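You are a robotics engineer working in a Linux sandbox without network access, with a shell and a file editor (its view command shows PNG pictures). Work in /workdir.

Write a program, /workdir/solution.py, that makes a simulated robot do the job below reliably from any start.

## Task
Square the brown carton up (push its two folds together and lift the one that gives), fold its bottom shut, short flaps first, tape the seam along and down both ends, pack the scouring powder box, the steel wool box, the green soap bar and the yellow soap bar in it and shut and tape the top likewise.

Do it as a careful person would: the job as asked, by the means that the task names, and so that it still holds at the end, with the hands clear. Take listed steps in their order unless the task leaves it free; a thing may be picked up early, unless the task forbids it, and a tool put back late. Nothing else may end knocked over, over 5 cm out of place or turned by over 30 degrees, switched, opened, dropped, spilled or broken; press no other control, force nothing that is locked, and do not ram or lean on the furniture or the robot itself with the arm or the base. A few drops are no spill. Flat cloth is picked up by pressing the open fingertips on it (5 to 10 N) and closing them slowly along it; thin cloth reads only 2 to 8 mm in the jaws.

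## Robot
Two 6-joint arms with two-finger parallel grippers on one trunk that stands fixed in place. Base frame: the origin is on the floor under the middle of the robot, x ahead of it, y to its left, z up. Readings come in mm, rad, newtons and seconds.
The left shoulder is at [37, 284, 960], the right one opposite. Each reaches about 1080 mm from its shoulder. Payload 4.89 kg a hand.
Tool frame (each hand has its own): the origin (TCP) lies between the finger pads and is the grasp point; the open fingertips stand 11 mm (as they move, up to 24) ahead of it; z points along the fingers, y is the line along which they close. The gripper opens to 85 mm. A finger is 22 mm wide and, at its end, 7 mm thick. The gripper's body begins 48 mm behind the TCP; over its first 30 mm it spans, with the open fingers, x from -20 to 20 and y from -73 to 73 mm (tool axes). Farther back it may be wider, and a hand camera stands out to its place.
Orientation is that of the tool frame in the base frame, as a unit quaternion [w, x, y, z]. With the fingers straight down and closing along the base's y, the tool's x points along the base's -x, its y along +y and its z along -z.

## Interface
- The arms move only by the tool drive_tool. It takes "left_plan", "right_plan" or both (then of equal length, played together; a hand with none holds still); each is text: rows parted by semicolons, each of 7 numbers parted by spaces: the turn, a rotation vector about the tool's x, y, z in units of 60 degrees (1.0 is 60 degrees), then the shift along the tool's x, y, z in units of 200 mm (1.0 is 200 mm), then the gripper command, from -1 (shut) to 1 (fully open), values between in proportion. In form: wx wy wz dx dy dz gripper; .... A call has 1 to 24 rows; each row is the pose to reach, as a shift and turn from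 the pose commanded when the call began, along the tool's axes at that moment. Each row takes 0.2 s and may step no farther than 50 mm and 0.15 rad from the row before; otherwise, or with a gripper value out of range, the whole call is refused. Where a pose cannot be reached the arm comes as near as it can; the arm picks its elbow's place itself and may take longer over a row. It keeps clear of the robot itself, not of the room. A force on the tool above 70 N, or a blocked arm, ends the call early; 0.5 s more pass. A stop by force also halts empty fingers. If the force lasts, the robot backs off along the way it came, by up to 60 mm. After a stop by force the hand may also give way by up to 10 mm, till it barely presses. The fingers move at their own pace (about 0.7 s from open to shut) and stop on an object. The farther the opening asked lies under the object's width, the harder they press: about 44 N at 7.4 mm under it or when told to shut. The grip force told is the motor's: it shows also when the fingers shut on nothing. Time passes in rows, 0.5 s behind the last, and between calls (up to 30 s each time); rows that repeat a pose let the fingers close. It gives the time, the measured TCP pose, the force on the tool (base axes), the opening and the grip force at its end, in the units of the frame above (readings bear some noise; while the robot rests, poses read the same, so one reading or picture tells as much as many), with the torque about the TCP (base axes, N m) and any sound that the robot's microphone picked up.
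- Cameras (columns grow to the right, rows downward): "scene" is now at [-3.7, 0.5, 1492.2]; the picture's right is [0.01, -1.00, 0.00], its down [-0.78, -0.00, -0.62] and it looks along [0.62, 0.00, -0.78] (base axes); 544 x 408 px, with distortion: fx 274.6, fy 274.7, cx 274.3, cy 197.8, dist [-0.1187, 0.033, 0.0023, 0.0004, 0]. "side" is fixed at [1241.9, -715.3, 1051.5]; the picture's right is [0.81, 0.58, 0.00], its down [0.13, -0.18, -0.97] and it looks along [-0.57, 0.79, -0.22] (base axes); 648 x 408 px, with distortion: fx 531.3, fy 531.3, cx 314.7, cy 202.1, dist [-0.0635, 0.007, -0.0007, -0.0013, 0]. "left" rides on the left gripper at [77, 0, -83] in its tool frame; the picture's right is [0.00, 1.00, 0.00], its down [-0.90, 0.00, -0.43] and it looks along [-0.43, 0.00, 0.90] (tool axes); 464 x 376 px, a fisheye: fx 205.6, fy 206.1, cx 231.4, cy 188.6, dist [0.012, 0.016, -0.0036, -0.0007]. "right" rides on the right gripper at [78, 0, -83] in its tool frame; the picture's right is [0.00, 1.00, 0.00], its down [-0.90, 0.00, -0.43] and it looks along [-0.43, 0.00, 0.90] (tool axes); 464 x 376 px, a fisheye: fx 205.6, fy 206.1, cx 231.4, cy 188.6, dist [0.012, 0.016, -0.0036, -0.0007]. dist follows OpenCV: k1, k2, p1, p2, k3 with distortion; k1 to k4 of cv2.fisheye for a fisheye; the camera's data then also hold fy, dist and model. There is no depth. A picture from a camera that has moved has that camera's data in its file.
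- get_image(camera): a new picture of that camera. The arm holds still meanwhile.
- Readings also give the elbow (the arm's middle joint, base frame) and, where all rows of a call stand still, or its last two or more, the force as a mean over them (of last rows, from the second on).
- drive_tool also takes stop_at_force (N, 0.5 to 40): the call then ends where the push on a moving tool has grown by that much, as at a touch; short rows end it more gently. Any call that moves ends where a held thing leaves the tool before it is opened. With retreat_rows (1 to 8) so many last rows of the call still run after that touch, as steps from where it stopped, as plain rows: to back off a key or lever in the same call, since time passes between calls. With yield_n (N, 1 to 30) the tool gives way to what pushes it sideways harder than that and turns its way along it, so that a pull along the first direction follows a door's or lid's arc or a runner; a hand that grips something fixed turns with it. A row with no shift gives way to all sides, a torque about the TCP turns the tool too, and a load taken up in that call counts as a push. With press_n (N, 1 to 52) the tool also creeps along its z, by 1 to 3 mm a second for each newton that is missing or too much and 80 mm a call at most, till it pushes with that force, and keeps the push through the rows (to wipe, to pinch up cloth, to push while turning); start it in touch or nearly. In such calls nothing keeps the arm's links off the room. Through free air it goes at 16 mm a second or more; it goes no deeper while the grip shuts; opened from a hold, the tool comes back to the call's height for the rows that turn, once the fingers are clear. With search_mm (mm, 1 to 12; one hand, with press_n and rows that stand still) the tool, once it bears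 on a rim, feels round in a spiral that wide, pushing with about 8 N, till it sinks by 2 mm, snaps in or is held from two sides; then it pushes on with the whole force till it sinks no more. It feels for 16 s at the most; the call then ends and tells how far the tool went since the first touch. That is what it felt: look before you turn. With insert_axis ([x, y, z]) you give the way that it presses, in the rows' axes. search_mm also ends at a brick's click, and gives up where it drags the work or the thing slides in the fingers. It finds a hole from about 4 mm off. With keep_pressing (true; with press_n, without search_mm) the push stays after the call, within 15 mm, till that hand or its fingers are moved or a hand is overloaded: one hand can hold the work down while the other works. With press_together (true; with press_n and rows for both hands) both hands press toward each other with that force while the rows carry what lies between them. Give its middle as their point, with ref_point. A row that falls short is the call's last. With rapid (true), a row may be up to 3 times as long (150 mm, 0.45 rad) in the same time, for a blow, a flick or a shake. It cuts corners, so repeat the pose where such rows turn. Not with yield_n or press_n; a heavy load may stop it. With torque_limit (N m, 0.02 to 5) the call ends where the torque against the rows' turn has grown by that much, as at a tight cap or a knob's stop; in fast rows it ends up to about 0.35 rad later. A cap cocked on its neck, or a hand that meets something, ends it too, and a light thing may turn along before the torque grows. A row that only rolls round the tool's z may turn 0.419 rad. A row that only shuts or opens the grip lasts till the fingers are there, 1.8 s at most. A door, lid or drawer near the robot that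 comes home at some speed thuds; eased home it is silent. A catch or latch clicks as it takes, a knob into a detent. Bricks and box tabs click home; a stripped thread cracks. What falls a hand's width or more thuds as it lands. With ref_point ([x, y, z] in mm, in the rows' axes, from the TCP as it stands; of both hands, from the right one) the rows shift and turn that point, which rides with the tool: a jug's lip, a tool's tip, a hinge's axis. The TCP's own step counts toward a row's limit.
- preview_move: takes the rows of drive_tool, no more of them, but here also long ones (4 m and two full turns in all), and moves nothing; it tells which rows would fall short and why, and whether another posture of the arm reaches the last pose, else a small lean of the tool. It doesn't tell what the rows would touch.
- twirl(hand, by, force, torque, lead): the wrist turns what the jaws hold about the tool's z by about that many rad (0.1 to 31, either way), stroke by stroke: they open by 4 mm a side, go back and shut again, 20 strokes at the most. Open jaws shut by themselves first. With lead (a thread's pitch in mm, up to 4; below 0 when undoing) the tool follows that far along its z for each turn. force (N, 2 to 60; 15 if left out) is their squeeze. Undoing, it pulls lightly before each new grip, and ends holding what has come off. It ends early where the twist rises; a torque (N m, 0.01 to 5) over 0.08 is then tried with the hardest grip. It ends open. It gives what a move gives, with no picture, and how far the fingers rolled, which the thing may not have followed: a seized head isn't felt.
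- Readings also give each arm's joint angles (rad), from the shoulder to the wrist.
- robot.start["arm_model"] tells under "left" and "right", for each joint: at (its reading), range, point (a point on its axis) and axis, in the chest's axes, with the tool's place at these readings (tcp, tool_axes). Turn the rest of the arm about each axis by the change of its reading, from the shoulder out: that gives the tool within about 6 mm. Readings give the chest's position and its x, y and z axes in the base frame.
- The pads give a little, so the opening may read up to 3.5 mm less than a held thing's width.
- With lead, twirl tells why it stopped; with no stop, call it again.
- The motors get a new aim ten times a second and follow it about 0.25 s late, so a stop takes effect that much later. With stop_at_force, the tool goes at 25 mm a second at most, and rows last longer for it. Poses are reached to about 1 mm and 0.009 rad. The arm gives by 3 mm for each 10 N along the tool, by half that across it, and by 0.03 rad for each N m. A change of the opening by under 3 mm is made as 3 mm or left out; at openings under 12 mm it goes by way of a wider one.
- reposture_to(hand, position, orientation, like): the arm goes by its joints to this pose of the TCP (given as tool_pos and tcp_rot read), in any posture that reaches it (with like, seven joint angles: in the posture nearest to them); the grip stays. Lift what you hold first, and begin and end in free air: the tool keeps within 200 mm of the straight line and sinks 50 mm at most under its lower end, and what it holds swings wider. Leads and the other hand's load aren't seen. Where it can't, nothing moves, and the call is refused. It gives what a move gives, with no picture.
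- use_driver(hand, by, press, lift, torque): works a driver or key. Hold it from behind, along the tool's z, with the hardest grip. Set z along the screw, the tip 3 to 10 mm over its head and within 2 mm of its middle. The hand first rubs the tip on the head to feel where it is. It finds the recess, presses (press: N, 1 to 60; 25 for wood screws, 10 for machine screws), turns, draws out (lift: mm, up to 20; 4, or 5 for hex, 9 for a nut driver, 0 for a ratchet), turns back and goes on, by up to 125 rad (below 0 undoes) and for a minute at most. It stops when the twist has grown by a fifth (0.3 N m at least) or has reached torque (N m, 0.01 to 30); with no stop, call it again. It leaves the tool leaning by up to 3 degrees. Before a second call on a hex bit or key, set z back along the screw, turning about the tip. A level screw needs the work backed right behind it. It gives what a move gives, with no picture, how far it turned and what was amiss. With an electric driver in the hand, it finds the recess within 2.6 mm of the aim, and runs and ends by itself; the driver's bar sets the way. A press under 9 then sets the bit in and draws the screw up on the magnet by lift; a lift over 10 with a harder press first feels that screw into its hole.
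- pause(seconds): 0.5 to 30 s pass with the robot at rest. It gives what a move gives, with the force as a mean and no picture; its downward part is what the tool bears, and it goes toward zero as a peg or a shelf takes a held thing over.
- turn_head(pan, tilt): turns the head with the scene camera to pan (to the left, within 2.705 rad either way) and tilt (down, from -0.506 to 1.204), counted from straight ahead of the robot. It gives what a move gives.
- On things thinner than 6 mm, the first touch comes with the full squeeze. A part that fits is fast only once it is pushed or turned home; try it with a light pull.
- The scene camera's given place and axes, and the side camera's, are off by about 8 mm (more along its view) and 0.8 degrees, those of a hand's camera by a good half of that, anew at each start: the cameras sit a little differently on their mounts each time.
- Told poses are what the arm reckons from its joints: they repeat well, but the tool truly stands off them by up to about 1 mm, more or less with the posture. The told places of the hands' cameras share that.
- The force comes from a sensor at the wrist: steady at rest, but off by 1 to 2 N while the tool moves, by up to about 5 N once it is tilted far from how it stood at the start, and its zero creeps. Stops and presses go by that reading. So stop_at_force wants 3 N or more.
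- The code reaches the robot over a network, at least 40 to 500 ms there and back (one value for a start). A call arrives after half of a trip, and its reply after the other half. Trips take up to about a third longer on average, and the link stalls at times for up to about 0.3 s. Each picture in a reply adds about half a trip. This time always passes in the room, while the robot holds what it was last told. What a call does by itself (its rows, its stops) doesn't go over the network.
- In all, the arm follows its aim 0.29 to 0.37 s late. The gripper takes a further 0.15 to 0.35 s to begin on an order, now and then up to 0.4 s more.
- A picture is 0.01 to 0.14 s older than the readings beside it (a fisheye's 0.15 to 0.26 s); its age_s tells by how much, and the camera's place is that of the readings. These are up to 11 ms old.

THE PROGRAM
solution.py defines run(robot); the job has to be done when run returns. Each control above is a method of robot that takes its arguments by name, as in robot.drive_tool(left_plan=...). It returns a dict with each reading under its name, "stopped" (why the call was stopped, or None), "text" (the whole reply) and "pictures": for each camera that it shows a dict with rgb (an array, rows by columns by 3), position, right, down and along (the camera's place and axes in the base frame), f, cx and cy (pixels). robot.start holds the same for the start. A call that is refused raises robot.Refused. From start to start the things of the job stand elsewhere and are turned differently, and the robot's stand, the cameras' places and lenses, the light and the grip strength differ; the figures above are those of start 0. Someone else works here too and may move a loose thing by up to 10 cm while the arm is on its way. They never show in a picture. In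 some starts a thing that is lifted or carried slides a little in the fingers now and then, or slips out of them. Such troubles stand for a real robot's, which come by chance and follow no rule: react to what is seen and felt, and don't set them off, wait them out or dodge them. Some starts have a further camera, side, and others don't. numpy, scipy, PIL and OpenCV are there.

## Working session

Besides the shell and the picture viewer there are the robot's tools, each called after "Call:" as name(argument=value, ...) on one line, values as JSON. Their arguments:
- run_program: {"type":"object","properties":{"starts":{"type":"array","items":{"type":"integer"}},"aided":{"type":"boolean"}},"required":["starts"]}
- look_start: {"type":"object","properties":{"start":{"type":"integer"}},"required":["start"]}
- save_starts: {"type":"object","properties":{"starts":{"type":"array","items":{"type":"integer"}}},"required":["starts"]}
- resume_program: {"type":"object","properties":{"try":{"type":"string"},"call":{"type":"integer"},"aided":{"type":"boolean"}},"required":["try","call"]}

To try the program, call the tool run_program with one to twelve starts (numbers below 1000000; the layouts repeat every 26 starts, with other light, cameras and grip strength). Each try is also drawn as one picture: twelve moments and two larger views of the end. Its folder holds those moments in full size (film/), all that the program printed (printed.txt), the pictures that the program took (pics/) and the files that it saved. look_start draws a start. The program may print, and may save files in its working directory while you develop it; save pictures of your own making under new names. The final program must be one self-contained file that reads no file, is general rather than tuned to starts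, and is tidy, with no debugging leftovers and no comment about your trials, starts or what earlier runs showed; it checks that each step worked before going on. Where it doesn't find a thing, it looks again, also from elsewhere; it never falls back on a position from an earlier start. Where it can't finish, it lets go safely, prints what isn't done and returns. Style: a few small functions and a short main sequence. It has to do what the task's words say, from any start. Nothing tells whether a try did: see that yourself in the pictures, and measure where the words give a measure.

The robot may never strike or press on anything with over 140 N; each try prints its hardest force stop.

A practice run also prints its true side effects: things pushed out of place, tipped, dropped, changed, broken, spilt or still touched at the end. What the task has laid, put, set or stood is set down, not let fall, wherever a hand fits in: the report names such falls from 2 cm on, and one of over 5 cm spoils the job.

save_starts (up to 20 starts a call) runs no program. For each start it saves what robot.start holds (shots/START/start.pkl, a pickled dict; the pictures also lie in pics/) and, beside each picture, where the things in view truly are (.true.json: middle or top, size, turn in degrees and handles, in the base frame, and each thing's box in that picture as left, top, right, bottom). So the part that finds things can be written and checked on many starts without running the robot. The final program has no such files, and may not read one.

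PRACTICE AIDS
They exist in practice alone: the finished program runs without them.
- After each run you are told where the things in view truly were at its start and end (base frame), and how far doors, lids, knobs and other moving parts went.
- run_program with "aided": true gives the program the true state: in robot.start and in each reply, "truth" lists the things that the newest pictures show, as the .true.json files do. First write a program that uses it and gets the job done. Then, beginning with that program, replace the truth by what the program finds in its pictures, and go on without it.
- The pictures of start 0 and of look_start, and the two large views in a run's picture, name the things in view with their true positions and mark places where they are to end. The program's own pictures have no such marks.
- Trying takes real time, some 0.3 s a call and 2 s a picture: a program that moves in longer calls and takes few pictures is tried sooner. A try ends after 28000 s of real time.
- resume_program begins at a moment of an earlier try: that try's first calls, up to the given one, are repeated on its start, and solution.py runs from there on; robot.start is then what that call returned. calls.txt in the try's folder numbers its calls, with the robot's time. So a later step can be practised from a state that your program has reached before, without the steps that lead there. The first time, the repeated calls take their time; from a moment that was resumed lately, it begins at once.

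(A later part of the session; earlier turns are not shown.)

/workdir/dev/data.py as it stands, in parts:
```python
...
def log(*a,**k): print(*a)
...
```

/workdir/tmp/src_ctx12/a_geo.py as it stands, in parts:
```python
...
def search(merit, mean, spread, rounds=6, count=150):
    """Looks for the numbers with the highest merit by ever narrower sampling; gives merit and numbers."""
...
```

```bash
cd /workdir && cat src/h_look.py src/i_square.py src/j_seal.py
```

```text
# ---------------------------------------------------------------- looking

FINDERS = {'tray': (find_tray, 0.4), 'flat carton': (find_flat_carton, 0.45), 'gun': (find_gun, 0.5),
           **{name: (functools.partial(find_good, name), 0.5) for name in GOODS}}


def look_at(bot, side, target, distance, swing, slant=30):
    """A picture of a target by a hand's camera, at a slant and swung round by an angle from its shoulder's side."""
    if side not in bot.free_hands():
        return bot.look(side)
    home = unit((SHOULDER * MIRROR[side] - target) * (1, 1, 0))
    options = np.array(list(itertools.product(range(-60, 61, 20), range(-5, 56, 10), (0, 60, 120))))
    sights = [(leaning(at(turn(Z, swing + round_by), home), lean), distance + more) for round_by, lean, more in options]
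    poses = [pose(target - far * sight, sight, home) for sight, far in sights] @ turn(Y, 13) @ shift(-HAND_CAMERA)
    joints, slack = joints_for(side, poses)
    margins = np.minimum(np.minimum(slack, bot.room(side, joints)), 45)
    bot.travel(side, poses[np.argmax(margins - abs(options - (0, slant, 0)) @ (0.1, 0.2, 0.1))],
               None if side in bot.loads else 85)
    bot.idle.add(side)
    return bot.look(side)


def views(bot, sides, target, distance):
    """Gives ever more pictures of a target, taken from elsewhere, and the share of the usual score that will do."""
    pictures = []
    for swing, share in ((0, 1), (35, 0.8), (-35, 0.7)):
        pictures += [look_at(bot, side, target, distance + 2 * abs(swing), swing) for side in sides]
        yield pictures, share


def middle(bot, name):
    frame, low, high = bot.solids[name][0]
    return at(frame, np.add(low, high) / 2)


def locate(bot, names, distance):
    """Finds things anew, round the places where they were last."""
    target = middle(bot, names[0])
    side = min(bot.free_hands(), key=lambda s: norm(bot.aim[s][:3, 3] - target) + norm(SHOULDER * MIRROR[s] - target))
    for pictures, share in views(bot, [side], target, distance):
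        found = {name: FINDERS[name][0](pictures, bot.table, middle(bot, name), 200) for name in names}
        for name, (score, frame) in found.items():
            if score > share * FINDERS[name][1]:
                bot.note(name, frame)
        names = [name for name in names if bot.frame(name) is not found[name][1]]
        if not names:
            return
    raise Trouble(f'the {names[0]} is not to be seen')


def confirm(bot, name, side):
    """Looks from where a hand is whether a thing still lies where it was found."""
    find, needed = FINDERS[name]
    score, frame = find([bot.look(side)], bot.table, middle(bot, name), 150)
    moved = gap(bot.frame(name), frame)[0] > 22
    if score > needed and not moved:
        bot.note(name, frame)
    elif bot.failures < 2 and (moved or score < needed / 2):
        raise Trouble(f'the {name} is no longer where it was')


def locate_carton(bot, corners=(90,), doubt=2):
    """Finds the erected carton anew; gives the angle at its fold A, for which guesses and a doubt are given."""
    guess, *extent = bot.solids['carton'][0]
    for pictures, share in views(bot, (L, R), middle(bot, 'carton'), 400):
        score, frame, found = max((find_carton(pictures, bot.table, guess, extent, corner, (wide, doubt))
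                                   for wide in (8, 45) for corner in corners), key=first)
        if score > share * 0.5:
            outline = np.vstack(carton_faces(np.eye(4), extent, found))
            bot.note('carton', frame, [extent, (outline.min(0), outline.max(0))])
            return found
    raise Trouble('the carton is not to be seen')


def feel_table(bot):
    """The height of the table, felt at a bare place."""
    places = at(bot.frame('table'), list(itertools.product(range(-560, 300, 30), range(-360, 130, 30), [0])))
    poses = np.array([pressing(place, -X, 15, 20)[0] for place in places])
    margins = np.array([np.minimum(ease(bot, side, poses, 20), clearance((places[:, None], 0), bot.obstacles('table')))
                        for side in (L, R)])
    hand, best = divmod(margins.argmax(), len(places))
    side = (L, R)[hand]
    bot.travel(side, shift(40 * Z) @ poses[best], 20)
    if not bot.move({side: shift(-40 * Z) @ poses[best]}, stop_at_force=4):
        raise Trouble('the table is not to be felt')
    height = bot.table + bot.aim[side][2, 3] - poses[best, 2, 3]
    bot.rise(side)
    bot.park(side)
    return height


def map_table(bot, pictures):
    table = find_table(pictures, bot.table)[1]
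    leaflet = find_leaflet(pictures, table)[1]
    if table[:3, 1] @ leaflet[:3, 1] < 0:
        table = table @ turn(Z, 180)
    bot.note('clutter, wall and shelf', bot.note('table', table))
    bot.note('leaflet', leaflet @ turn(X, -25))
    for name, (find, _) in FINDERS.items():
        near = (middle(bot, 'tray'), 150) if name in GOODS else (table[:3, 3], 600)
        bot.note(name, find(pictures[:1] if name == 'gun' else pictures, bot.table, *near)[1])


def survey(bot):
    bot.move({side: shift((1090 - bot.aim[side][2, 3]) * Z) @ bot.aim[side] for side in (L, R)})
    bot.move(PARKED)
    bot.robot.turn_head(pan=0, tilt=0.8)
    for side in (L, R):
        sights = [(Picture(bot.robot.start['pictures'][side]), tool_pose(bot.robot.start, side)),
                  (bot.look(side), bot.tool(side))]
        bot.corrections[side] = max((camera_correction(*sight) for sight in sights), key=first)[1]
    pictures = [bot.look(camera) for camera in ('scene', L, R)]
    map_table(bot, pictures)
    bot.table = feel_table(bot)
    map_table(bot, pictures)
    locate(bot, ['tray', *GOODS], 330)


# ---------------------------------------------------------------- sliding things, squaring and turning the carton


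def take_stances(bot, frame, beat, up=0):
    """Takes the hands of a beat through free air to their stances, or to places above them."""
    for side, (T, opening) in beat.items():
        bot.travel(side, shift(up * Z) @ frame @ T, opening)


def play(bot, frame, beats, **options):
    """Takes the hands through beats that are told in a frame."""
    return bot.move({side: [frame @ beat[side][0] for beat in beats] for side in beats[0]}, **options)


def play_freely(bot, frame, beats, force=6):
    """The same where the hands are to meet nothing that resists with a force."""
    play(bot, frame, beats, stop_at_force=force)
    if not all(close(bot.aim[side], frame @ T, 4, 10) for side, (T, _) in beats[-1].items()):
        raise Trouble('a hand met something where it should move freely')


def press_down(bot, side, within, depth):
    """Lowers a hand till it touches, and then by a depth more."""
    if not bot.move({side: shift(-within * Z) @ bot.aim[side]}, stop_at_force=4):
        raise Trouble(f'the {side} hand found nothing to press on')
    bot.move({side: shift(-depth * Z) @ bot.aim[side]})


def slide(bot, name, goal, touches):
    """Slides a thing over the table to a goal under two fingertips."""
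    way = [between(bot.frame(name), goal, share) for share in np.linspace(0, 1, 5)]
    side, (touch, opening) = best_touch(bot, name, way, touches)
    take_stances(bot, way[0], {side: (touch, opening)}, up=15)
    press_down(bot, side, 35, 5)
    depth = shift((bot.aim[side] - way[0] @ touch)[2, 3] * Z)
    bot.move({side: [depth @ frame @ touch for frame in way]}, pace=15)
    bot.rise(side, 20)
    bot.idle.add(side)
    bot.note(name, goal)


def lay_carton_ready(bot):
    locate(bot, ['flat carton'], 400)
    goal = squaring_place(bot)
    for _ in range(4):
        if close(bot.frame('flat carton'), goal, 10, 3):
            return
        slide(bot, 'flat carton', goal, FLAT_TOUCHES)
        locate(bot, ['flat carton'], 400)
    raise Trouble('the flat carton does not slide to its place')


def open_carton(bot):
    """Pushes the two folds together and lifts the one that gives."""
    lay_carton_ready(bot)
    frame, push = bot.frame('flat carton'), 25 + 5 * bot.failures
    start = {L: behind_fold(0, 9), R: against_fold(385, 11.5)}
    take_stances(bot, frame, start, up=22)
    play_freely(bot, frame, [start])
    play(bot, frame, [{L: behind_fold(0)}])
    if not play(bot, frame, [{R: against_fold(350, 11.5)}], stop_at_force=5):
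        raise Trouble('the fingers missed the folds')
    felt = frame @ shift(((inv(frame) @ bot.aim[R])[0, 3] - 381) * X)
    play(bot, felt, [{R: against_fold(370 - by, z)} for by, z in ((6, 12), (12, 23), (push, 23))], pace=3, hold=2)
    angles = (12, 16, 20, 25, 30, 40, 50, 60, 70, 78, 86)
    bot.move({L: [frame @ behind_fold(np.interp(angle, [40, 82], [0, 27]))[0] for angle in angles],
              R: [felt @ lifting_fold(angle)[0] for angle in angles]}, pace=20)
    play(bot, felt, [{R: lifting_fold(angle, ease)} for angle, ease in ((78, 8), (58, 25), (35, 35))], pace=30)
    bot.back_off(L, R)
    del bot.solids['flat carton']
    bot.note('carton', frame @ shift(180, 0, 79) @ LYING, [TUBE])


def measure_corner(bot):
    """The angle at fold A of the opened carton, and that fold's frame."""
    corner = locate_carton(bot, (6, 30, 85), 12)
    frame = shift((bot.table - bot.frame('carton')[2, 3]) * Z) @ bot.frame('carton') @ inv(LYING)
    frame = frame @ shift((-110 - 77 * cosd(corner)) * X)
    if corner < 15:
        del bot.solids['carton']
        bot.note('flat carton', frame)
        raise Trouble('the carton still lies flat')
    return corner, frame


def overbend_walls(bot, corner, frame):
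    """Pins a flap and leans the walls well past upright, since they spring back."""
    take_stances(bot, frame, {L: pinning_flap(-160, 25)})
    take_stances(bot, frame @ shift(25 * X), {R: pushing_wall(corner)})
    play(bot, frame, [{L: pinning_flap(y, 10)} for y in (-145, -110)], pace=15)
    press_down(bot, L, 20, 6)
    for start in (corner, 80, 80):
        play(bot, frame, [{R: pushing_wall(angle)} for angle in np.linspace(start, 137, 15)], hold=9)
        play(bot, frame, [{R: pushing_wall(angle)} for angle in (130, 120, 110, 103, *range(98, 73, -2))])
    bot.back_off(L, R)
    bot.note('carton', frame @ shift(110, 0, 79) @ LYING, [TUBE])


def square_carton(bot):
    if 'flat carton' in bot.solids:
        open_carton(bot)
    for _ in range(3):
        corner, frame = measure_corner(bot)
        if corner > 86 - bot.failures:
            return
        overbend_walls(bot, corner, frame)
    raise Trouble('the carton does not stay square')


def carry_carton(bot, goal):
    """Takes the carton between the fingertips of both hands and sets it down in another frame."""
    def hands(frames, out):
        return {side: [frame @ shift(out * wall) @ T for frame in frames] for side, (wall, T) in hugs.items()}

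    start, *extent = bot.solids['carton'][0]
    margin, hugs = best_hug(bot, start, goal, extent)
    if margin < -10:
        raise Trouble('the hands cannot take the carton between them')
    for side, (T,) in hands([start], 25).items():
        bot.travel(side, T, 40)
    free = bot.force(L) - bot.force(R)
    bot.move(hands([start], -2.5), pace=6, hold=2)
    if (bot.force(L) - bot.force(R) - free) @ start[:3, :3] @ hugs[L][0] < 5:
        raise Trouble('the carton is not between the hands')
    bot.move(hands(carry_way(start, goal, extent, bot.table, 10), -2.5), pace=20)
    bot.move(hands([goal], -2.5), pace=4, hold=1)
    bot.move(hands([goal], 25), pace=8)
    bot.note('carton', goal, [extent])


def stand_carton(bot, attitude, rim):
    """Brings the carton to where it can be shut and taped, turned as given, its rim at a height."""
    locate_carton(bot)
    extent = bot.solids['carton'][0][1:]
    goal = rested(working_place(bot, rim) @ attitude, extent, bot.table)
    for stop in carry_plan(bot, bot.frame('carton'), goal, extent):
        carry_carton(bot, stop)
        locate_carton(bot)
        if not close(bot.frame('carton'), stop, 20, 8):
            raise Trouble('the carton did not come to stand where it was set')


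# ---------------------------------------------------------------- folding and taping


def rim_frame(bot):
    """The frame of the carton's upper rim, with x pointing away from the robot."""
    frame = bot.frame('carton')
    return level(*frame[:3, 3] + 50.5 * Z, (yaw_of(frame) + 90) % 180 - 90)


def push_flap(bot, side, outward, start, opening):
    """Folds a long flap from outside and stays on it."""
    rim = rim_frame(bot)
    take_stances(bot, rim @ shift(25 * outward), {side: folding(outward, 0, 55, opening)})
    beats = [{side: folding(outward, angle, 55, opening)} for angle in np.linspace(start, 96, 10)]
    play(bot, rim, beats, pace=8, hold=2)


def fold_flaps(bot):
    """Folds the short flaps and holds them down while the first long flap is folded over them."""
    locate_carton(bot)
    rim = rim_frame(bot)
    take_stances(bot, rim, folding_short_flaps(-25), up=65)
    play_freely(bot, rim, [folding_short_flaps(-25)])
    play(bot, rim, [folding_short_flaps(angle) for angle in np.linspace(-10, 97, 16)], hold=2)
    if (bot.tool(L) - bot.aim[L])[2, 3] > 14:
        raise Trouble('the short flap does not fold down')
    step_over = [hooking_flap(angle, reach) for angle, reach in ((70, 40), (45, 40), (45, 63), (62, 65), (78, 67))]
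    play(bot, rim, [{R: stance} for stance in (*step_over, spanning_flaps(-7))], pace=8)
    bot.back_off(L)
    take_stances(bot, rim @ shift(-45, 0, 20), {L: pinching_flap(0)})
    play_freely(bot, rim, [{L: pinching_flap(0), R: spanning_flaps(-7)}])
    if not 1 < bot.grip(L, 0) < 8:
        raise Trouble('the long flap is not between the fingers')
    play_freely(bot, rim, [{L: pinching_flap(angle)} for angle in range(5, 56, 5)], force=18)
    bot.grip(L, 40)
    bot.move({L: rim @ shift(-50, 0, 10) @ pinching_flap(40)[0]})
    push_flap(bot, L, Y, 10, 60)
    bot.holding_down.add(L)
    bot.rise(R, 100)


def hold_flaps(bot, stance, depth):
    """The left hand presses the long flaps down in a stance; where it stands otherwise, it steps over."""
    rim, (above, opening) = rim_frame(bot), stance(55)
    if L not in bot.holding_down:
        bot.travel(L, rim @ above, opening)
    elif not close(bot.aim[L], rim @ stance(0)[0], 25, 10):
        bot.rise(L, 30)
        bot.move({L: rim @ shift(8 * Y) @ above}, {L: opening})
    play(bot, rim, [{L: stance(-depth)}], pace=12, hold=1)
    bot.holding_down.add(L)


def shut_flaps(bot, extent):
    """Folds the second long flap; the left hand then holds both long flaps down."""
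    rim = rim_frame(bot)
    play(bot, rim, [{L: folding(Y, 100, 55, 60)}])
    push_flap(bot, R, -Y, 0, 40)
    hold_flaps(bot, straddling_seam, 4)
    bot.back_off(R)
    bot.note('carton', bot.frame('carton'), [extent])


def gun_poses(bot, rim, *places):
    """The tool poses that bring the roller to places, each given as x, z and pitch."""
    return [rim @ rolling(*place)[0] @ inv(GRASP) @ bot.gun_grasp for place in places]


def roll(bot, poses, way, force, give):
    """Rolls the gun through poses, pressed along a way with a force; it gives by so many mm a newton.

    Gives how deep it was pressed, and the longest distance over which no tape was heard coming off.
    """
    bot.move({R: shift(-8 * way) @ poses[0]}, pace=15, hold=3)
    free, width, depth, ripped, silence = bot.force(R), bot.width(R), -3, poses[0], 0
    for T in poses:
        bot.sounds = ''
        for _ in range(8):
            bot.move({R: shift(depth * way) @ T}, pace=12, hold=2)
            bearable = np.interp(bot.width(R) - width, [0.6, 1.2, 3], [1, 0.7, 0.5])  # less as the jaws get pried
            lack = bearable * force + 0.3 * bot.failures - (free - bot.force(R)) @ way
            depth += give * lack
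            if lack < 0.15 * force:
                break
        if lack > 0.4 * force:
            raise Trouble('the roller does not bear on the carton')
        ripped = T if 'rip' in bot.sounds else ripped
        silence = max(silence, gap(ripped, T)[0])
    return depth, silence


def lay_tape(bot, rim, places, way=-Z, force=8, give=0.4):
    """Rolls a stretch of tape on, if need be again and a little to each side; gives how deep it was pressed."""
    lifted = shift(-14 * way) @ rim
    for aside in (0, 0, 9, -9):
        bot.move({R: gun_poses(bot, lifted, places[0])}, pace=15)
        bot.gun_grasp = gun_in_hand(bot)
        depth, silence = roll(bot, gun_poses(bot, rim @ shift(aside * Y), *places), way, force, give)
        if silence < 22 + 5 * bot.failures:
            return depth
        bot.move({R: gun_poses(bot, lifted, places[-1])}, pace=15)
    raise Trouble('no tape comes off the roll')


def along_seam(start, end):
    return [(x, 14, np.interp(x, [-104, 60], [50, 90])) for x in np.linspace(start, end, 3)]


def cut_tape(bot, rim, x):
    """Tips the gun up at the near end till its blade cuts the tape."""
    for pitch in (40, 48, 52, 56, 60):
        if not bot.sounds.endswith('snap'):
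            bot.move({R: gun_poses(bot, rim, (x, -39, pitch))}, pace=6)
    bot.move({R: gun_poses(bot, rim, (-170, -30, 54))}, pace=15)


def check_tape(bot):
    """Looks whether tape, whose colour or gloss differs from the card's beside it, covers the seam."""
    lanes = at(rim_frame(bot), [[(x, y, 2) for x in range(-95, 96, 10)] for y in (-12, 12, -38, 38)])
    for pictures, share in views(bot, [L], lanes.mean((0, 1)), 300):
        seam, beside = np.stack([picture.colours(lanes) + 0.01 for picture in pictures], 1).reshape(2, 2, -1, 20, 3)
        covered = abs(np.log(seam.sum(0) / beside.sum(0))) > 0.08
        if covered.any((0, 2)).mean() > 0.85 * share:
            return
    raise Trouble('the tape does not cover the seam')


def tape_seam(bot):
    """Lays one strip up the far end, along the seam and down the near end, and cuts it there."""
    locate_carton(bot)
    rim, bot.gun_grasp = rim_frame(bot), GRASP
    take_gun(bot)
    hold_flaps(bot, straddling_seam, 7)
    bot.travel(R, *gun_poses(bot, rim, (150, -43, 93)))
    depth = lay_tape(bot, rim, [(132, z, 93) for z in (-43, -31, -19, -7)], -rim[:3, 0], 5.5, 1)
    rim = rim @ shift(np.clip(18 - depth, -8, 8) * X)
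    bot.move({R: gun_poses(bot, rim, (126, 3, 93), (127, 15, 93), (118, 21, 93))}, pace=8)
    lay_tape(bot, rim, along_seam(104, 62))
    hold_flaps(bot, beside_seam, 6)
    bot.holding_down.clear()  # the tape holds the flaps now; the left hand only steadies the carton
    lay_tape(bot, rim, along_seam(62, -21))
    lay_tape(bot, rim, along_seam(-21, -104))
    bot.move({R: gun_poses(bot, rim, (-112, 15, 50), (-125, 15, 40), (-132, 3, 30))}, pace=20)
    depth = lay_tape(bot, rim, [(-128, z, 25) for z in (-7, -19, -31, -42)], rim[:3, 0], 5.5, 0.8)
    cut_tape(bot, rim, depth - 129)
    bot.back_off(L)
    check_tape(bot)
```

```bash
cd /workdir && grep -n "STEP\|^==\|step" runs/088_start58/log.txt | cut -c1-160 | head -40; awk '/^#59[0-9] /,/^#637 /' runs/088_start58/log.txt | cut -c1-230 | head -90
```

```text
1:STEP 0 look round call 0 t=0
34:STEP 1 lay the flat carton ready call 14 t=37
57:STEP 2 draw the tape gun nearer call 33 t=82
88:STEP 3 square the carton up call 59 t=142
127:STEP 4 turn its bottom up call 92 t=250
155:STEP 5 bring the tape gun in reach call 116 t=348
159:STEP 6 fold the bottom flaps call 118 t=356
180:STEP 7 shut the bottom call 137 t=415
188:STEP 8 tape the bottom call 144 t=436
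282:STEP 9 put the tape gun down call 223 t=578
292:STEP 10 turn the carton upright call 231 t=606
332:STEP 11 pack the scouring powder box call 266 t=739
366:STEP 12 pack the steel wool box call 289 t=793
399:STEP 13 pack the green soap bar call 313 t=856
431:STEP 14 pack the yellow soap bar call 336 t=911
464:STEP 15 bring the tape gun in reach again call 360 t=978
468:STEP 16 fold the top flaps call 362 t=985
490:STEP 17 shut the top call 382 t=1049
498:STEP 18 tape the top call 389 t=1068
716:STEP 19 put the tape gun down again call 577 t=1430
726:STEP 20 slide the tape gun back call 585 t=1458
875:FAILED step 20 slide the tape gun back call 711 there is no free way for the left arm bot.travel(side, shift(up * Z) @ frame @ T, opening)
#590 t=1466 | r1 [1024  -99  812] F[-0.8  0.2  6.8] w46.4  
#591 t=1469 | r9 [1044  -39  812] F[-0.6 -2.6  7.7] w46.8  
#592 t=1470 | r1 [1043  -37  827] F[ 1.   1.  -0.6] w46.4  
#593 t=1472 | r3 [966 -48 925] F[ 1.1  0.7 -0.1] w85.2  
#594 look right
   find gun 0.75 (1063 -65 64.4) e(3 3 0.4)
#595 t=1478 | r19 [ 469 -419 1090] F[ 0.6  0.  -0.9] w85.2  
#596 t=1486 | l24 [1036  -12  826] F[ 0.4 -1.8  0.2] w38.0  
#597 t=1488 | l1 [1038  -13  812] F[-0.3 -1.8  0.8] w38.0 touch 
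#598 t=1489 | l1 [1037  -13  812] F[-3.  -0.6  6.9] w38.0  
#599 t=1492 | l9 [1052   63  808] F[-1.8 -3.   3. ] w38.4  
#600 t=1493 | l1 [1052   65  827] F[-0.4 -1.7 -0.7] w38.0  
#601 t=1495 | l4 [967  52 919] F[-0.4 -0.4 -1.1] w85.2  
#602 look left
   find gun 0.75 (1085 -11 53.7) e(0 2 -0.3)
#603 t=1498 | l4 [1065   40  826] F[-0.6 -1.5  0.4] w38.0  
#604 t=1500 | l1 [1065   40  811] F[-0.1 -1.9  1.8] w38.0 touch 
#605 t=1501 | l1 [1065   40  811] F[-2.5  0.1  7.7] w38.0  
#606 t=1504 | l9 [1053   56  809] F[-1.7 -3.3  4.2] w38.4  
#607 t=1505 | l1 [1052   58  826] F[-0.7 -0.9 -1.2] w38.0  
#608 t=1508 | l4 [967  50 919] F[-0.3 -0.5 -0.7] w85.2  
#609 look left
   find gun 0.73 (1089 -7 53.5) e(0 0 0.5)
#610 t=1511 | l5 [1070   43  827] F[-0.5 -1.9 -0.3] w38.0  
#611 t=1513 | l1 [1070   42  811] F[-0.7 -1.6  1.4] w38.4 touch 
#612 t=1514 | l1 [1070   42  811] F[-2.4 -2.2  7.2] w38.4  
#613 t=1515 | l10 [1068   44  811] F[-0.3 -2.9  6.3] w38.4   left hand out of reach, a: row 2 (row 2: joint 3 at its end (1 is at the shoulder); short by 2.0 mm and 0.07 rad)
   RETRY 613 a pose is out of reach
#614 t=1518 | l3 [1068   44  810] F[-1.1 -0.7  7.2] w46.4  
#615 t=1519 | l1 [1050   53  820] F[-0.4 -1.4 -0.7] w46.4  
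#616 t=1521 | l4 [1050   51  960] F[-0.1 -1.9 -0.4] w46.4  
#617 t=1522 | r3 [ 469 -418 1089] F[ 0.3  0.1 -0.9] w85.2  
#618 t=1523 | r1 [ 458 -426 1111] F[ 0.4  0.7 -1.3] w85.2  
#619 t=1524 | r1 [ 458 -426 1111] F[ 0.6  0.5 -1.2] w85.2  
#620 t=1529 | r17 [917 -47 994] F[ 1.   0.  -0.5] w85.2  
#621 look right
#622 t=1531 | r3 [992 -94 962] F[-0.3  0.2 -0.7] w85.2  
#623 look right
#624 t=1532 | r2 [ 923  -76 1000] F[ 0.8  0.  -0.8] w85.2  
#625 look right
   find_fallen_gun 3.53 [1088.   -6.  764.] [54.  0.  0.] [[1087.0, -11.0, 764.0], 54.0, 0]
#626 t=1541 | r1 [916 -45 996] F[ 0.5  0.1 -0.4] w85.2  
#627 look right
#628 t=1543 | r3 [991 -92 962] F[-0.6  0.9 -0.9] w85.2  
#629 look right
#630 t=1545 | r2 [ 921  -75 1000] F[ 1.1  0.5 -1.2] w85.2  
#631 look right
   find_fallen_gun 3.49 [1087.   -6.  764.] [54.  0.  0.] [[1087.0, -11.0, 764.0], 54.0, 0]
#632 t=1554 | l2 [1000   90  923] F[-0.5 -1.3 -0.8] w85.2  
#633 look left
   find gun 0.75 (1087 -10 53.5) e(1 0 -0.5)
#634 t=1561 | l4 [1068   40  822] F[-0.3 -1.3 -0.5] w37.6  
#635 t=1562 | l1 [1068   40  811] F[-1.  -1.8  0.8] w37.6 touch  left hand out of reach, a: row 1 (row 1: joint 3 at its end (1 is at the shoulder); short by 12.0 mm and 0.0 rad)
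#636 t=1563 | l1 [1068   40  811] F[-2.4 -0.4  4.6] w38.0  
#637 t=1566 | l10 [1052   56  809] F[-0.7 -2.8  2.7] w38.0  
```

```bash
cd /workdir && sed -n '57,88p;716,735p' runs/088_start58/log.txt | cut -c1-200; grep -n "GUN\b\|^HUB\|^HANDLE\|^ROLLER\|^GUN" src/c_things.py src/b_vis.py | head -20
```

```text
STEP 2 draw the tape gun nearer call 33 t=82
#34 t=85 | r7 [955   6 961] F[0.3 1.2 0.4] w85.2  
#35 look right
   find gun 0.75 (1116 13 80.6) e(4 1 -0.4)
#36 t=91 | r19 [ 470 -420 1090] F[ 0.4  0.6 -0.1] w85.2  
#37 t=100 | l24 [1069   86  919] F[-1.3 -0.8  0.9] w31.6  
#38 t=101 | l3 [1071   58  825] F[-1.7 -1.3  0. ] w31.6  
#39 t=103 | l1 [1071   58  811] F[-1.2 -1.   0.7] w31.6 touch  left hand out of reach, a: row 1 (row 1: joint 3 at its end (1 is at the shoulder); short by 9.0 mm and 0.0 rad)
#40 t=104 | l1 [1071   58  811] F[-4.6  0.1  7.3] w31.6  
#41 t=106 | l5 [1036   63  807] F[ 0.  -2.   3.7] w31.6  
#42 t=107 | l1 [1036   64  825] F[-1.4 -1.6  0. ] w31.6  
#43 t=109 | l4 [994 117 946] F[-0.9 -0.9 -0.1] w85.2  
#44 look left
   find gun 0.65 (1096 12 83.1) e(-1 1 0.1)
#45 t=113 | l4 [1068   52  824] F[-0.9 -1.2  0.6] w55.2  
#46 t=115 | l1 [1067   52  808] F[-1.3 -1.6  1.2] w55.2 touch  left hand out of reach, a: row 1 (row 1: joint 3 at its end (1 is at the shoulder); short by 12.0 mm and 0.0 rad)
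#47 t=116 | l1 [1067   52  808] F[-1.4 -1.7  6.5] w55.6  
#48 t=120 | l14 [1009  -71  809] F[1.6 0.3 7.9] w55.6  
#49 t=121 | l1 [1008  -72  824] F[-1.1 -1.6  0.6] w55.2  
#50 t=123 | l4 [931   0 927] F[-0.8 -1.9  0.9] w85.2  
#51 look left
   find gun 0.68 (1023 -117 64.2) e(-2 -0 0.2)
#52 t=130 | r20 [1014  -93  826] F[ 0.   0.6 -0.3] w55.2  
#53 t=132 | r1 [1014  -93  811] F[1.  0.9 1.2] w55.2 touch 
#54 t=133 | r1 [1014  -93  811] F[-0.7  0.6  7.4] w55.2  
#55 t=135 | r5 [1033 -113  811] F[-2.   3.5  6.6] w55.6  
#56 t=136 | r1 [1033 -116  826] F[0.7 1.2 0. ] w55.2  
#57 t=141 | l18 [ 440  330 1090] F[-1.4 -1.2  0.6] w85.2  
#58 t=142 | r3 [ 979 -117  947] F[ 0.3  0.8 -1.3] w85.2  
#59 look right
   find gun 0.76 (1036 -132 54.4) e(2 3 0.4)
STEP 3 square the carton up call 59 t=142
STEP 19 put the tape gun down again call 577 t=1430
#578 t=1436 | l12 [ 440  330 1089] F[ 0.2 -1.3 -0.3] w85.2  
#579 t=1445 | r24 [1005  -64  882] F[-0.4  0.6 -4.5] w22.0g38  
#580 t=1447 | r7 [1029 -175  804] F[-0.7  0.  -4.3] w22.0g37  
#581 t=1450 | r2 [1030 -176  764] F[ 0.1  0.6 -1.5] w22.0g38 touch 
#582 t=1452 | r3 [1030 -175  764] F[-0.1  0.2 -0.5] w46.8  
#583 t=1453 | r2 [1012 -200  816] F[-0.3  0.7 -0.7] w46.8  
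#584 t=1458 | r20 [ 978 -104  946] F[ 1.1  0.2 -1.3] w85.2  
#585 look right
   find gun 0.72 (1040 -126 56.4) e(3 2 0.4)
STEP 20 slide the tape gun back call 585 t=1458
#586 t=1460 | r1 [ 980 -100  946] F[ 0.3 -0.3 -1.3] w85.2  
#587 look right
   find gun 0.70 (1040 -126 56.5) e(4 2 0.5)
#588 t=1463 | r3 [1025  -99  826] F[ 0.5  0.9 -0.2] w46.4  
#589 t=1465 | r1 [1025 -100  812] F[1.3 0.7 0.7] w46.4 touch 
#590 t=1466 | r1 [1024  -99  812] F[-0.8  0.2  6.8] w46.4  
#591 t=1469 | r9 [1044  -39  812] F[-0.6 -2.6  7.7] w46.8  
#592 t=1470 | r1 [1043  -37  827] F[ 1.   1.  -0.6] w46.4  
#593 t=1472 | r3 [966 -48 925] F[ 1.1  0.7 -0.1] w85.2  
src/c_things.py:16:HUB, ROLLER, NECK = np.array([(36, 7, 53.5), (141.5, -50.5, 29), (-20, -19, 29)])
src/c_things.py:17:HANDLE = block((-152, -29, 14), (-27, -9, 44))
src/c_things.py:18:GUN = HANDLE + [disc(*HUB, 37)]
src/c_things.py:19:GUN_WIDTHS = (58, 52, 30, 22)  # across its head, its roll and both ways across its handle
src/c_things.py:23:GUN_SKIN = ([(red, (x, -19, 29) + RING[:, ::-1] * (0, 11, 16), RING[:, ::-1]) for x in range(-148, -30, 16)]
src/c_things.py:116:    return settle(pictures, GUN, height, guess, (10, 10, 8), red, pitch=4)
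```

```bash
cd /workdir && sed -n '498,640p' runs/088_start58/log.txt | cut -c1-170
```

```text
STEP 18 tape the top call 389 t=1068
#390 look left
#391 t=1073 | l- [670   0 857] F[-1.4  0.6 10.6] w76.4g4 | r5 [ 584 -116 1041] F[ 0.9  0.3 -0.5] w85.2  
#392 look right
   carton 0.71 [735. -30. 788.] corner 91.0 89.9 e [ 1. -0.  1.] babo=90 bato=89 frbo=90 frto=89 lebo=90 leto=90 ribo=90 rito=90
#393 t=1080 | l- [670   0 857] F[-2.4  0.9 10.6] w76.4g5 | r10 [ 980 -105  947] F[0.7 0.3 0. ] w85.2  
#394 look right
   find gun 0.68 (1039 -128 54.6) 
#395 t=1086 | l- [670   0 857] F[-2.   0.6 11. ] w76.4g4 | r20 [1030 -172  815] F[-0.7  1.  -0.1] w50.4  
#396 look right
   find gun 0.78 (1038 -129 55.0) e(2 3 1.0)
#397 t=1088 | l- [670   0 857] F[-1.4  0.2 10.6] w76.4g4 | r1 [1030 -173  810] F[-0.5  0.6  0. ] w50.4  
#398 t=1090 | l- [670   0 857] F[-1.5  0.1 10.8] w76.4g4 | r2 [1030 -173  764] F[-0.6  0.4 -0.3] w50.4  
#399 t=1092 | l- [670   0 857] F[-1.6  0.  10.1] w76.4g4 | r3 [1030 -173  765] F[0.7 0.9 1.1] w22.0g38  
#400 t=1095 | l- [670   0 857] F[-1.6 -0.1 11. ] w76.4g4 | r6 [1030 -173  814] F[-0.3  0.3 -5.1] w22.0g38  
#401 t=1096 | l2 [671   0 856] F[-6.4  2.9 14.9] w77.2g8  
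#402 t=1104 | l- [671   0 856] F[-5.2  1.5 15.3] w76.8g8 | r24 [ 936 -125  978] F[-1.   0.7 -4.5] w22.0g37  
#403 t=1106 | l- [671   0 856] F[-5.4  1.4 15.2] w76.8g7 | r2 [ 910 -108  977] F[-1.5  0.7 -4.4] w22.0g38  
#404 t=1107 | l- [671   0 856] F[-5.3  2.  15.3] w76.8g7 | r1 [ 906 -106  977] F[-1.3  0.6 -3.8] w22.0g38  
#405 look right
   gun_in_hand [-2 -8]
#406 t=1109 | l- [671   0 856] F[-5.4  1.8 15.3] w76.8g7 | r4 [ 900 -104  976] F[-1.   0.9 -4.6] w22.0g38  
#407 t=1110 | l- [671   0 856] F[-5.4  1.9 15.5] w76.8g7 | r3 [ 896 -101  976] F[-0.7  0.7 -4.5] w22.0g38  
#408 t=1112 | l- [671   0 856] F[-5.3  1.6 15.6] w76.8g8 | r3 [891 -99 976] F[-0.8  0.5 -4.4] w22.0g38  
#409 t=1113 | l- [671   0 856] F[-5.3  1.9 15.4] w76.8g7 | r3 [887 -98 976] F[-0.2  0.8 -4.2] w22.0g38  
#410 t=1115 | l- [671   0 856] F[-5.4  1.8 15.6] w76.8g8 | r3 [883 -96 976] F[ 2.5 -1.  -4.3] w22.0g38  
#411 t=1116 | l- [671   0 856] F[-5.8  1.6 15.4] w76.8g7 | r3 [882 -96 976] F[ 2.9 -1.5 -4. ] w22.0g38  rip
#412 t=1118 | l- [671   0 856] F[-5.6  2.  15.6] w76.8g7 | r3 [881 -95 976] F[ 2.8 -1.8 -4.4] w22.0g38  
#413 t=1120 | l- [671   0 856] F[-5.3  1.7 15.5] w76.8g7 | r3 [880 -96 976] F[ 2.8 -2.  -4.6] w22.0g38  
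#414 t=1121 | l- [671   0 856] F[-5.3  1.7 15.4] w76.8g7 | r3 [880 -94 977] F[ 3.5 -2.2 -4.6] w22.0g38  
#415 t=1123 | l- [671   0 856] F[-5.7  1.8 15.6] w76.8g7 | r4 [880 -94 988] F[ 3.4 -1.6 -5.1] w22.0g38  rip
#416 t=1125 | l- [671   0 856] F[-5.7  1.7 15.6] w76.8g7 | r4 [ 880  -94 1000] F[ 3.4 -1.7 -5.6] w22.0g38  rip
#417 t=1126 | l- [671   0 856] F[-5.5  1.7 15.6] w76.8g8 | r4 [ 879  -95 1012] F[ 3.1 -1.3 -5.1] w22.0g37  
#418 t=1128 | l- [671   0 856] F[-5.8  1.7 15.8] w76.8g8 | r3 [ 878  -94 1012] F[ 4.2 -1.4 -4.1] w22.0g38  
   roll depth 17.9 s12
#419 t=1130 | l- [671   0 856] F[-5.1  1.1 15.4] w76.8g7 | r6 [ 881  -94 1040] F[-1.   0.1 -4.1] w22.0g38  
#420 t=1131 | l- [671   0 856] F[-5.7  1.8 14.9] w76.8g7 | r2 [ 859  -85 1048] F[-1.2  0.4 -4.4] w22.0g38  
#421 look right
   gun_in_hand [-2 -8]
#422 t=1134 | l- [671   0 856] F[-5.5  1.8 14.8] w76.8g7 | r4 [ 859  -84 1043] F[-1.   0.9 -4.1] w22.0g38  
#423 t=1135 | l- [671   0 856] F[-5.8  2.3 15.3] w76.8g7 | r3 [ 860  -85 1038] F[-0.6  1.2 -4. ] w22.0g38  
#424 t=1136 | l- [671   0 856] F[-5.5  1.6 15.3] w76.8g7 | r3 [ 859  -85 1035] F[-0.5  1.4 -4.2] w22.0g38  
#425 t=1138 | l- [671   0 856] F[-4.9  1.7 14.3] w76.4g6 | r3 [ 859  -85 1033] F[-0.2  0.9  1.8] w22.0g38  rip
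#426 t=1140 | l- [671   0 856] F[-4.7  1.3 14.6] w76.4g7 | r3 [ 859  -86 1032] F[-0.5  0.9  4. ] w22.0g38  
#427 t=1141 | l- [671   0 856] F[-5.   1.5 14.3] w76.4g7 | r4 [ 840  -76 1033] F[ 0.3 -0.1  4.2] w22.0g38  rip
#428 t=1143 | l- [671  -1 856] F[-5.5  1.6 14.5] w76.4g7 | r4 [ 820  -68 1033] F[0.1 0.4 4.2] w22.0g38  rip
   roll depth 4.0 s0
#429 t=1145 | l1 [672   0 878] F[-0.1 -0.8 -0.3] w74.4 stopped in row 1 (left hand): the held thing left the tool; the commanded pose is now the  
#430 t=1146 | l1 [672   0 878] F[-0.2 -0.7 -0.4] w74.4  
#431 t=1149 | l12 [765  35 914] F[ 2.1 -0.9  1.4] w60.4  
#432 t=1152 | l7 [762  29 860] F[ 0.4  1.8 16.9] w60.8g5  
#433 t=1154 | l- [762  29 860] F[ 0.2  1.5 17.5] w60.8g5 | r2 [ 820  -68 1048] F[-1.1  0.9 -5.2] w22.0g38  
#434 look right
   gun_in_hand [-2 -9]
#435 t=1156 | l- [762  29 860] F[ 0.1  1.8 17.3] w60.8g4 | r4 [ 820  -69 1042] F[-0.9  1.1 -3.5] w22.0g38  
#436 t=1157 | l- [762  29 860] F[ 0.4  2.1 17.5] w60.8g5 | r3 [ 820  -69 1037] F[-1.1  0.9 -3.7] w22.0g38  
#437 t=1159 | l- [762  29 860] F[ 0.3  1.9 17.4] w60.8g5 | r3 [ 820  -69 1034] F[-0.9  1.1 -4.2] w22.0g38  
#438 t=1161 | r3 [ 820  -69 1032] F[-0.7  0.8  1.1] w22.0g38 stopped in row 3 (left hand): the held thing left the tool; the commanded pose is now the  
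#439 t=1162 | r1 [ 821  -69 1032] F[-1.2  0.   4.2] w22.0g38  
#440 t=1165 | r9 [ 755  -40 1035] F[0.4 0.5 3.4] w22.0g38  rip
#441 t=1168 | r9 [ 687   -9 1032] F[0.7 0.4 5. ] w22.0g38  rip
   roll depth 4.1 s0
#442 t=1169 | r2 [ 688   -9 1047] F[-0.5  1.  -4.9] w22.0g38  
#443 look right
   gun_in_hand [-2 -8]
#444 t=1171 | r4 [ 688   -8 1042] F[-1.   0.8 -4. ] w22.0g38  
#445 t=1172 | r3 [ 688   -8 1037] F[-1.4  0.7 -4. ] w22.0g38  
#446 t=1174 | r3 [ 688   -8 1034] F[-0.7  0.7 -3.9] w22.0g38  
#447 t=1176 | r3 [ 687   -8 1033] F[-1.2  1.1  2.5] w22.0g38  rip
#448 t=1177 | r3 [ 687   -8 1032] F[-1.7  1.5  4. ] w22.0g38  
#449 t=1180 | r9 [ 621   22 1024] F[0.6 0.2 3.5] w22.0g38  rip
#450 t=1182 | r9 [ 556   51 1009] F[0.7 0.5 2.4] w22.0g38  rip
#451 t=1184 | r3 [ 556   51 1009] F[0.7 0.1 2.8] w22.0g38  
#452 t=1186 | r3 [ 556   51 1009] F[-0.3  1.   4.9] w22.0g38  
   roll depth 4.9 s0
#453 t=1188 | r7 [486  83 959] F[ 0.9  1.5 -3.2] w22.0g38  
#454 t=1189 | r3 [468  92 937] F[ 0.9  1.1 -3.5] w22.0g38  
#455 look right
   gun_in_hand [-1 -8]
#456 t=1192 | r4 [473  90 937] F[ 0.2  1.4 -3.5] w22.0g38  
#457 t=1193 | r3 [478  87 937] F[ 0.   1.1 -4.2] w22.0g37  
#458 t=1195 | r3 [482  85 937] F[-0.4  1.3 -4.2] w22.0g38  
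#459 t=1196 | r3 [484  84 937] F[-2.6  2.9 -3.5] w22.0g38  
#460 t=1198 | r3 [487  83 936] F[-2.7  2.9 -4. ] w22.0g38  
#461 t=1199 | r3 [488  82 936] F[-2.3  3.2 -4.2] w22.0g38  
#462 t=1201 | r3 [490  82 937] F[-2.3  2.8 -4.1] w22.0g38  
#463 t=1202 | r3 [492  81 937] F[-2.5  2.3 -4.1] w22.0g38  
#464 t=1204 | r3 [494  80 937] F[-2.9  2.9 -3.7] w22.0g38  
#465 t=1206 | r4 [495  79 925] F[-1.   2.3 -3.1] w22.0g38  
#466 t=1207 | r3 [499  78 925] F[-2.   2.7 -3.9] w22.0g38  
#467 t=1208 | r3 [500  77 925] F[-2.4  3.1 -3.6] w22.0g38  
#468 t=1210 | r3 [502  76 925] F[-1.9  2.8 -3.5] w22.0g38  
#469 t=1212 | r3 [505  76 925] F[-2.4  3.1 -3.1] w22.0g38  
#470 t=1213 | r3 [506  74 925] F[-2.   2.7 -3.4] w22.0g38  rip
#471 t=1215 | r3 [508  73 925] F[-2.2  2.6 -4.2] w22.0g38  
#472 t=1216 | r3 [511  72 925] F[-2.3  1.9 -4.6] w22.0g38  
   RETRY 472 the roller does not bear on the carton
#473 t=1218 | l3 [764  29 861] F[ 2.  -0.8  0.9] w68.0 | r- [511  72 925] F[-1.7  2.2 -4.5] w22.0g38  
#474 t=1219 | l1 [770  44 880] F[ 1.5 -1.8  1.1] w68.0 | r- [511  72 925] F[-2.2  2.3 -4.2] w22.0g38  
#475 t=1220 | l2 [769  44 965] F[ 1.5 -1.8  0.9] w68.0 | r- [511  72 925] F[-1.8  2.3 -4.5] w22.0g38  
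#476 t=1222 | r1 [491  58 930] F[ 0.5  1.8 -4.4] w22.0g38  
#477 t=1223 | r1 [491  58 964] F[ 0.5  1.3 -4. ] w22.0g38  
#478 t=1227 | l15 [ 440  330 1089] F[-0.4 -1.1 -0.1] w68.0  
#479 t=1235 | r24 [981 -13 974] F[ 0.6  1.3 -4.4] w22.0g38  snap
#480 t=1239 | r13 [1029 -175  804] F[-0.3  0.5 -5. ] w22.0g38  
#481 t=1242 | r2 [1029 -175  765] F[ 0.   0.2 -3.2] w22.0g38 touch 
#482 t=1244 | r3 [1030 -175  765] F[-0.2  0.4 -0.8] w46.8  
#483 t=1245 | r2 [1012 -199  816] F[ 0.2  0.2 -1.2] w46.8  
#484 t=1250 | l10 [ 672   12 1085] F[ 0.1 -0.1  0.1] w84.8  
#485 look left
#486 t=1256 | l10 [ 440  330 1090] F[-0.4 -1.5  0. ] w84.8  
#487 t=1262 | r22 [ 588 -112 1044] F[ 0.9  0.5 -0.8] w85.2  
#488 look right
   carton 0.75 [759. -42. 788.] corner 90.1 89.8 e [-3.  0.  1.] bato=90 frbo=90 frto=90 leto=90 ribo=90 rito=90
#489 t=1266 | r10 [ 980 -105  947] F[ 0.5  0.2 -0.4] w85.2  
#490 look right
#491 t=1268 | r2 [ 961 -174  994] F[ 0.   0.9 -0.8] w85.2  
#492 look right
#493 t=1270 | r4 [923 -61 993] F[ 1.5  0.3 -0.9] w85.2  
#494 look right
   find_fallen_gun 3.51 [1038. -129.  764.] [55.  0.  0.] [[1039.0, -133.0, 764.0], 55.0, 0]
#495 t=1280 | r2 [ 981 -105  946] F[ 0.1  0.7 -0.6] w85.2  
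#496 look right
#497 t=1281 | r2 [ 961 -173  994] F[-0.5  0.6 -1.2] w85.2  
#498 look right
#499 t=1284 | r4 [924 -61 994] F[ 1.8  0.4 -0.6] w85.2  
#500 look right
   find_fallen_gun 3.53 [1039. -129.  764.] [55.  0.  0.] [[1039.0, -133.0, 764.0], 55.0, 0]
#501 t=1292 | r2 [ 982 -104  947] F[ 0.1  1.  -0.7] w85.2  
#502 look right
   find gun 0.68 (1038 -129 55.8) e(3 3 0.8)
#503 t=1298 | r20 [1031 -174  814] F[-0.3  0.2 -0.5] w50.4  
#504 look right
   find gun 0.79 (1037 -130 55.9) e(1 3 0.9)
#505 t=1300 | r1 [1030 -174  810] F[-0.2  0.1 -0.6] w50.4  
#506 t=1303 | r2 [1030 -175  764] F[-0.3  0.2  0.3] w50.4  
#507 t=1306 | r3 [1030 -175  765] F[0.3 0.4 0.2] w22.0g38  
#508 t=1308 | r6 [1030 -175  814] F[ 0.2  0.2 -5.1] w22.0g38  
#509 t=1311 | l12 [696 -11 910] F[ 0.  -0.4 -0.5] w74.8  
#510 t=1314 | l7 [697 -11 856] F[-3.   0.7 14.1] w76.8g6  
#511 t=1322 | l- [697 -11 856] F[-2.7  0.4 14.5] w76.8g6 | r24 [ 961 -141  981] F[-0.1  0.6 -4.1] w22.0g37  
#512 t=1324 | l- [697 -11 856] F[-2.6  0.5 14.3] w76.8g6 | r2 [ 933 -121  977] F[-1.5  0.4 -4.2] w22.0g38  
#513 t=1325 | l- [697 -11 856] F[-3.1  0.2 14.6] w76.8g7 | r1 [ 929 -120  978] F[-0.5  0.8 -4.3] w22.0g38  
```

```bash
cd /workdir && cat > dev/returns.py <<'EOF'
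import glob,re,os
for f in sorted(glob.glob('runs/*/log.txt')):
    run=f.split('/')[1]
    if int(run[:3])<60: continue
    t=open(f).read()
    if 'STEP 20' not in t: continue
    home=re.search(r'STEP 2 .*?find gun \S+ \(([^)]*)\)',t,re.S)
    s=t[t.index('STEP 20'):]
    s=s[:s.index('STEP 21')] if 'STEP 21' in s else s
    out=[]
    for l in s.splitlines():
        m=re.search(r'find gun \S+ \(([^)]*)\)',l)
        if m: out.append('('+m.group(1)+')')
        m=re.search(r'\| ([lr])\d+ .* w([\d.]+) touch',l)
        if m: out.append(m.group(1)+m.group(2)[:2])
        if 'RETRY' in l: out.append('RETRY')
    if len(out)>1: print(run,int(run.split('start')[1])%26,'home',home and home.group(1),' '.join(out)[:200])
EOF
python dev/returns.py; cat dev/data.py | head -60; cat mk.py
```

```text
062_start21 21 home 1101 -61 77.9 (985 -175 60.9) r38 (1085 -84 69.3)
063_start23 23 home None (994 -58 71.2) l55 (1010 60 103.4)
064_start53 1 home 1157 -359 38.0 (1072 -388 25.2) r46 (1133 -365 33.8)
064_start62 10 home 817 -514 4.4 (781 -547 102.5) r55 (809 -524 27.8)
064_start63 11 home 1100 83 102.8 (969 -43 68.1) l55 (1079 63 96.0)
064_start73 21 home 1099 -61 77.6 (1016 -145 45.7) r45 (1066 -109 56.3) RETRY (1068 -107 56.3) RETRY (1066 -107 56.4) RETRY (1065 -107 56.9)
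064_start75 23 home 1015 83 110.7 (972 -49 53.2) l55 (1001 52 92.4)
067_start68 16 home None (1013 -494 -63.3) r55 (1042 -363 25.3)
069_start79 1 home 1154 -359 37.8 (1070 -404 23.7) r55 (1130 -372 31.2)
069_start84 6 home 1114 8 79.7 (1042 -126 54.1) l25 (1055 -52 17.9) RETRY (1058 -57 17.9) RETRY (1057 -59 18.4) RETRY (1058 -58 18.3) RETRY (1057 -58 18.5)
069_start87 9 home 881 -524 15.8 (925 -548 15.5) r55 (903 -536 15.9)
069_start89 11 home 1101 85 102.8 (964 -28 68.9) l55 (1071 61 93.5)
069_start93 15 home 1092 195 111.2 (952 60 63.4) l55 (1068 161 98.2) l55 (1073 169 100.4)
069_start99 21 home 1097 -61 77.6 (970 -149 60.5) r32 (1082 -74 72.9)
070_start84 6 home None (1043 -126 54.1) r46 (1062 -66 63.4) l46 (1097 11 73.8)
071_start104 0 home 1045 27 61.4 (966 -62 57.9) l55 (1021 34 60.1)
071_start117 13 home 1038 97 90.7 (995 5 53.5) l55 (1011 102 89.1)
071_start80 2 home 1071 43 85.5 (1022 -104 63.0) r55 (1034 -37 71.4) l55 (1045 40 79.9)
071_start82 4 home 1072 -56 88.6 (985 -183 65.9) r55 (1047 -72 85.5)
071_start83 5 home 1034 27 83.4 (979 -21 66.1) l55 (1006 30 80.6)
071_start85 7 home 1060 6 87.8 (997 -27 61.9) l55 (1028 -1 78.5)
071_start86 8 home 1069 187 97.3 (935 67 65.2) l55 (1040 181 95.8)
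071_start90 12 home 1046 207 95.8 (995 72 41.7) l55 (1021 206 93.5)
071_start92 14 home 1049 -73 77.8 (1026 -131 61.4) r55 (1026 -87 76.1)
071_start95 17 home 1041 110 96.5 (986 7 49.1) l54 (1015 107 88.3)
088_start58 6 home 1116 13 80.6 (1040 -126 56.5) r46 (1063 -65 64.4) l38 (1085 -11 53.7) l38 (1089 -7 53.5) l38 RETRY (1087 -10 53.5) l37 (1090 -9 53.4) l38 RETRY (1088 -10 53.8) l37 (1091 -9 53.5) l37 RETRY (1091 -9 53.2) RETRY (10
088_start95 17 home 1044 110 96.4 (966 -37 49.0) l54 (1016 103 91.3)
088_start99 21 home 1098 -61 77.7 (1021 -69 49.8) r55 (1053 -70 64.1) r55 (1063 -71 67.5)
exec(open('/workdir/dev/world.py').read())
def log(*a,**k): print(*a)
def looks(pattern='0[4-9][0-9]'):
    """(run, n, cam, data, truth dict, correction, table)"""
    for d in sorted(glob.glob(f'/workdir/runs/{pattern}*')):
        ss=sorted(glob.glob(d+'/state_*.pkl'),key=lambda f:int(f.split('_')[-1][:-4]))
        if not ss: continue
        try: st=pickle.load(open(ss[-1],'rb'))
        except Exception: continue
        for f in sorted(glob.glob(d+'/look_*.pkl')):
            n,cam=f[:-4].split('_')[-2:]
            if cam=='side': continue
            r=pickle.load(open(f,'rb'))
            yield d.split('/')[-1],int(n),cam,r['pictures'][cam],{t['name']:t for t in r.get('truth') or []},st['corrections'][cam],st['table']
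def pic(run,name,bot):
    import json
    from PIL import Image
    f=glob.glob(f'/workdir/runs/{run}*/pics/{name}*.json')[0]; d=json.load(open(f)); d['rgb']=np.array(Image.open(f[:-5]+'.png').convert('RGB'))
    return Picture(d,bot.corrections[f[:-5].split('_')[-1]])
#!/usr/bin/env python3
# usage: mk.py [-v] [last] [run first]
import sys,glob,base64,pickle,py_compile
a=[x for x in sys.argv[1:] if x!='-v']; last=int(a[0]) if a else 99; st=''; first=0
if len(a)>1:
    d=sorted(glob.glob(f'/workdir/runs/{a[1]}*'))[0]; first=int(a[2]); b=open(f'{d}/state_{first}.pkl','rb').read(); st=base64.b64encode(b).decode(); print('resume',d.split('/')[-1],'call',pickle.loads(b)['calls'])
s=''.join(open(f).read() for f in sorted(glob.glob('/workdir/src/*.py'))+['/workdir/dev/dbg.py','/workdir/dev/main.py'])
open('/workdir/solution.py','w').write(s+f'FIRST,LAST,STATE={first%100},{last},{st!r}\nVERBOSE[0]={"-v" in sys.argv}\n'); py_compile.compile('/workdir/solution.py',doraise=True)
```

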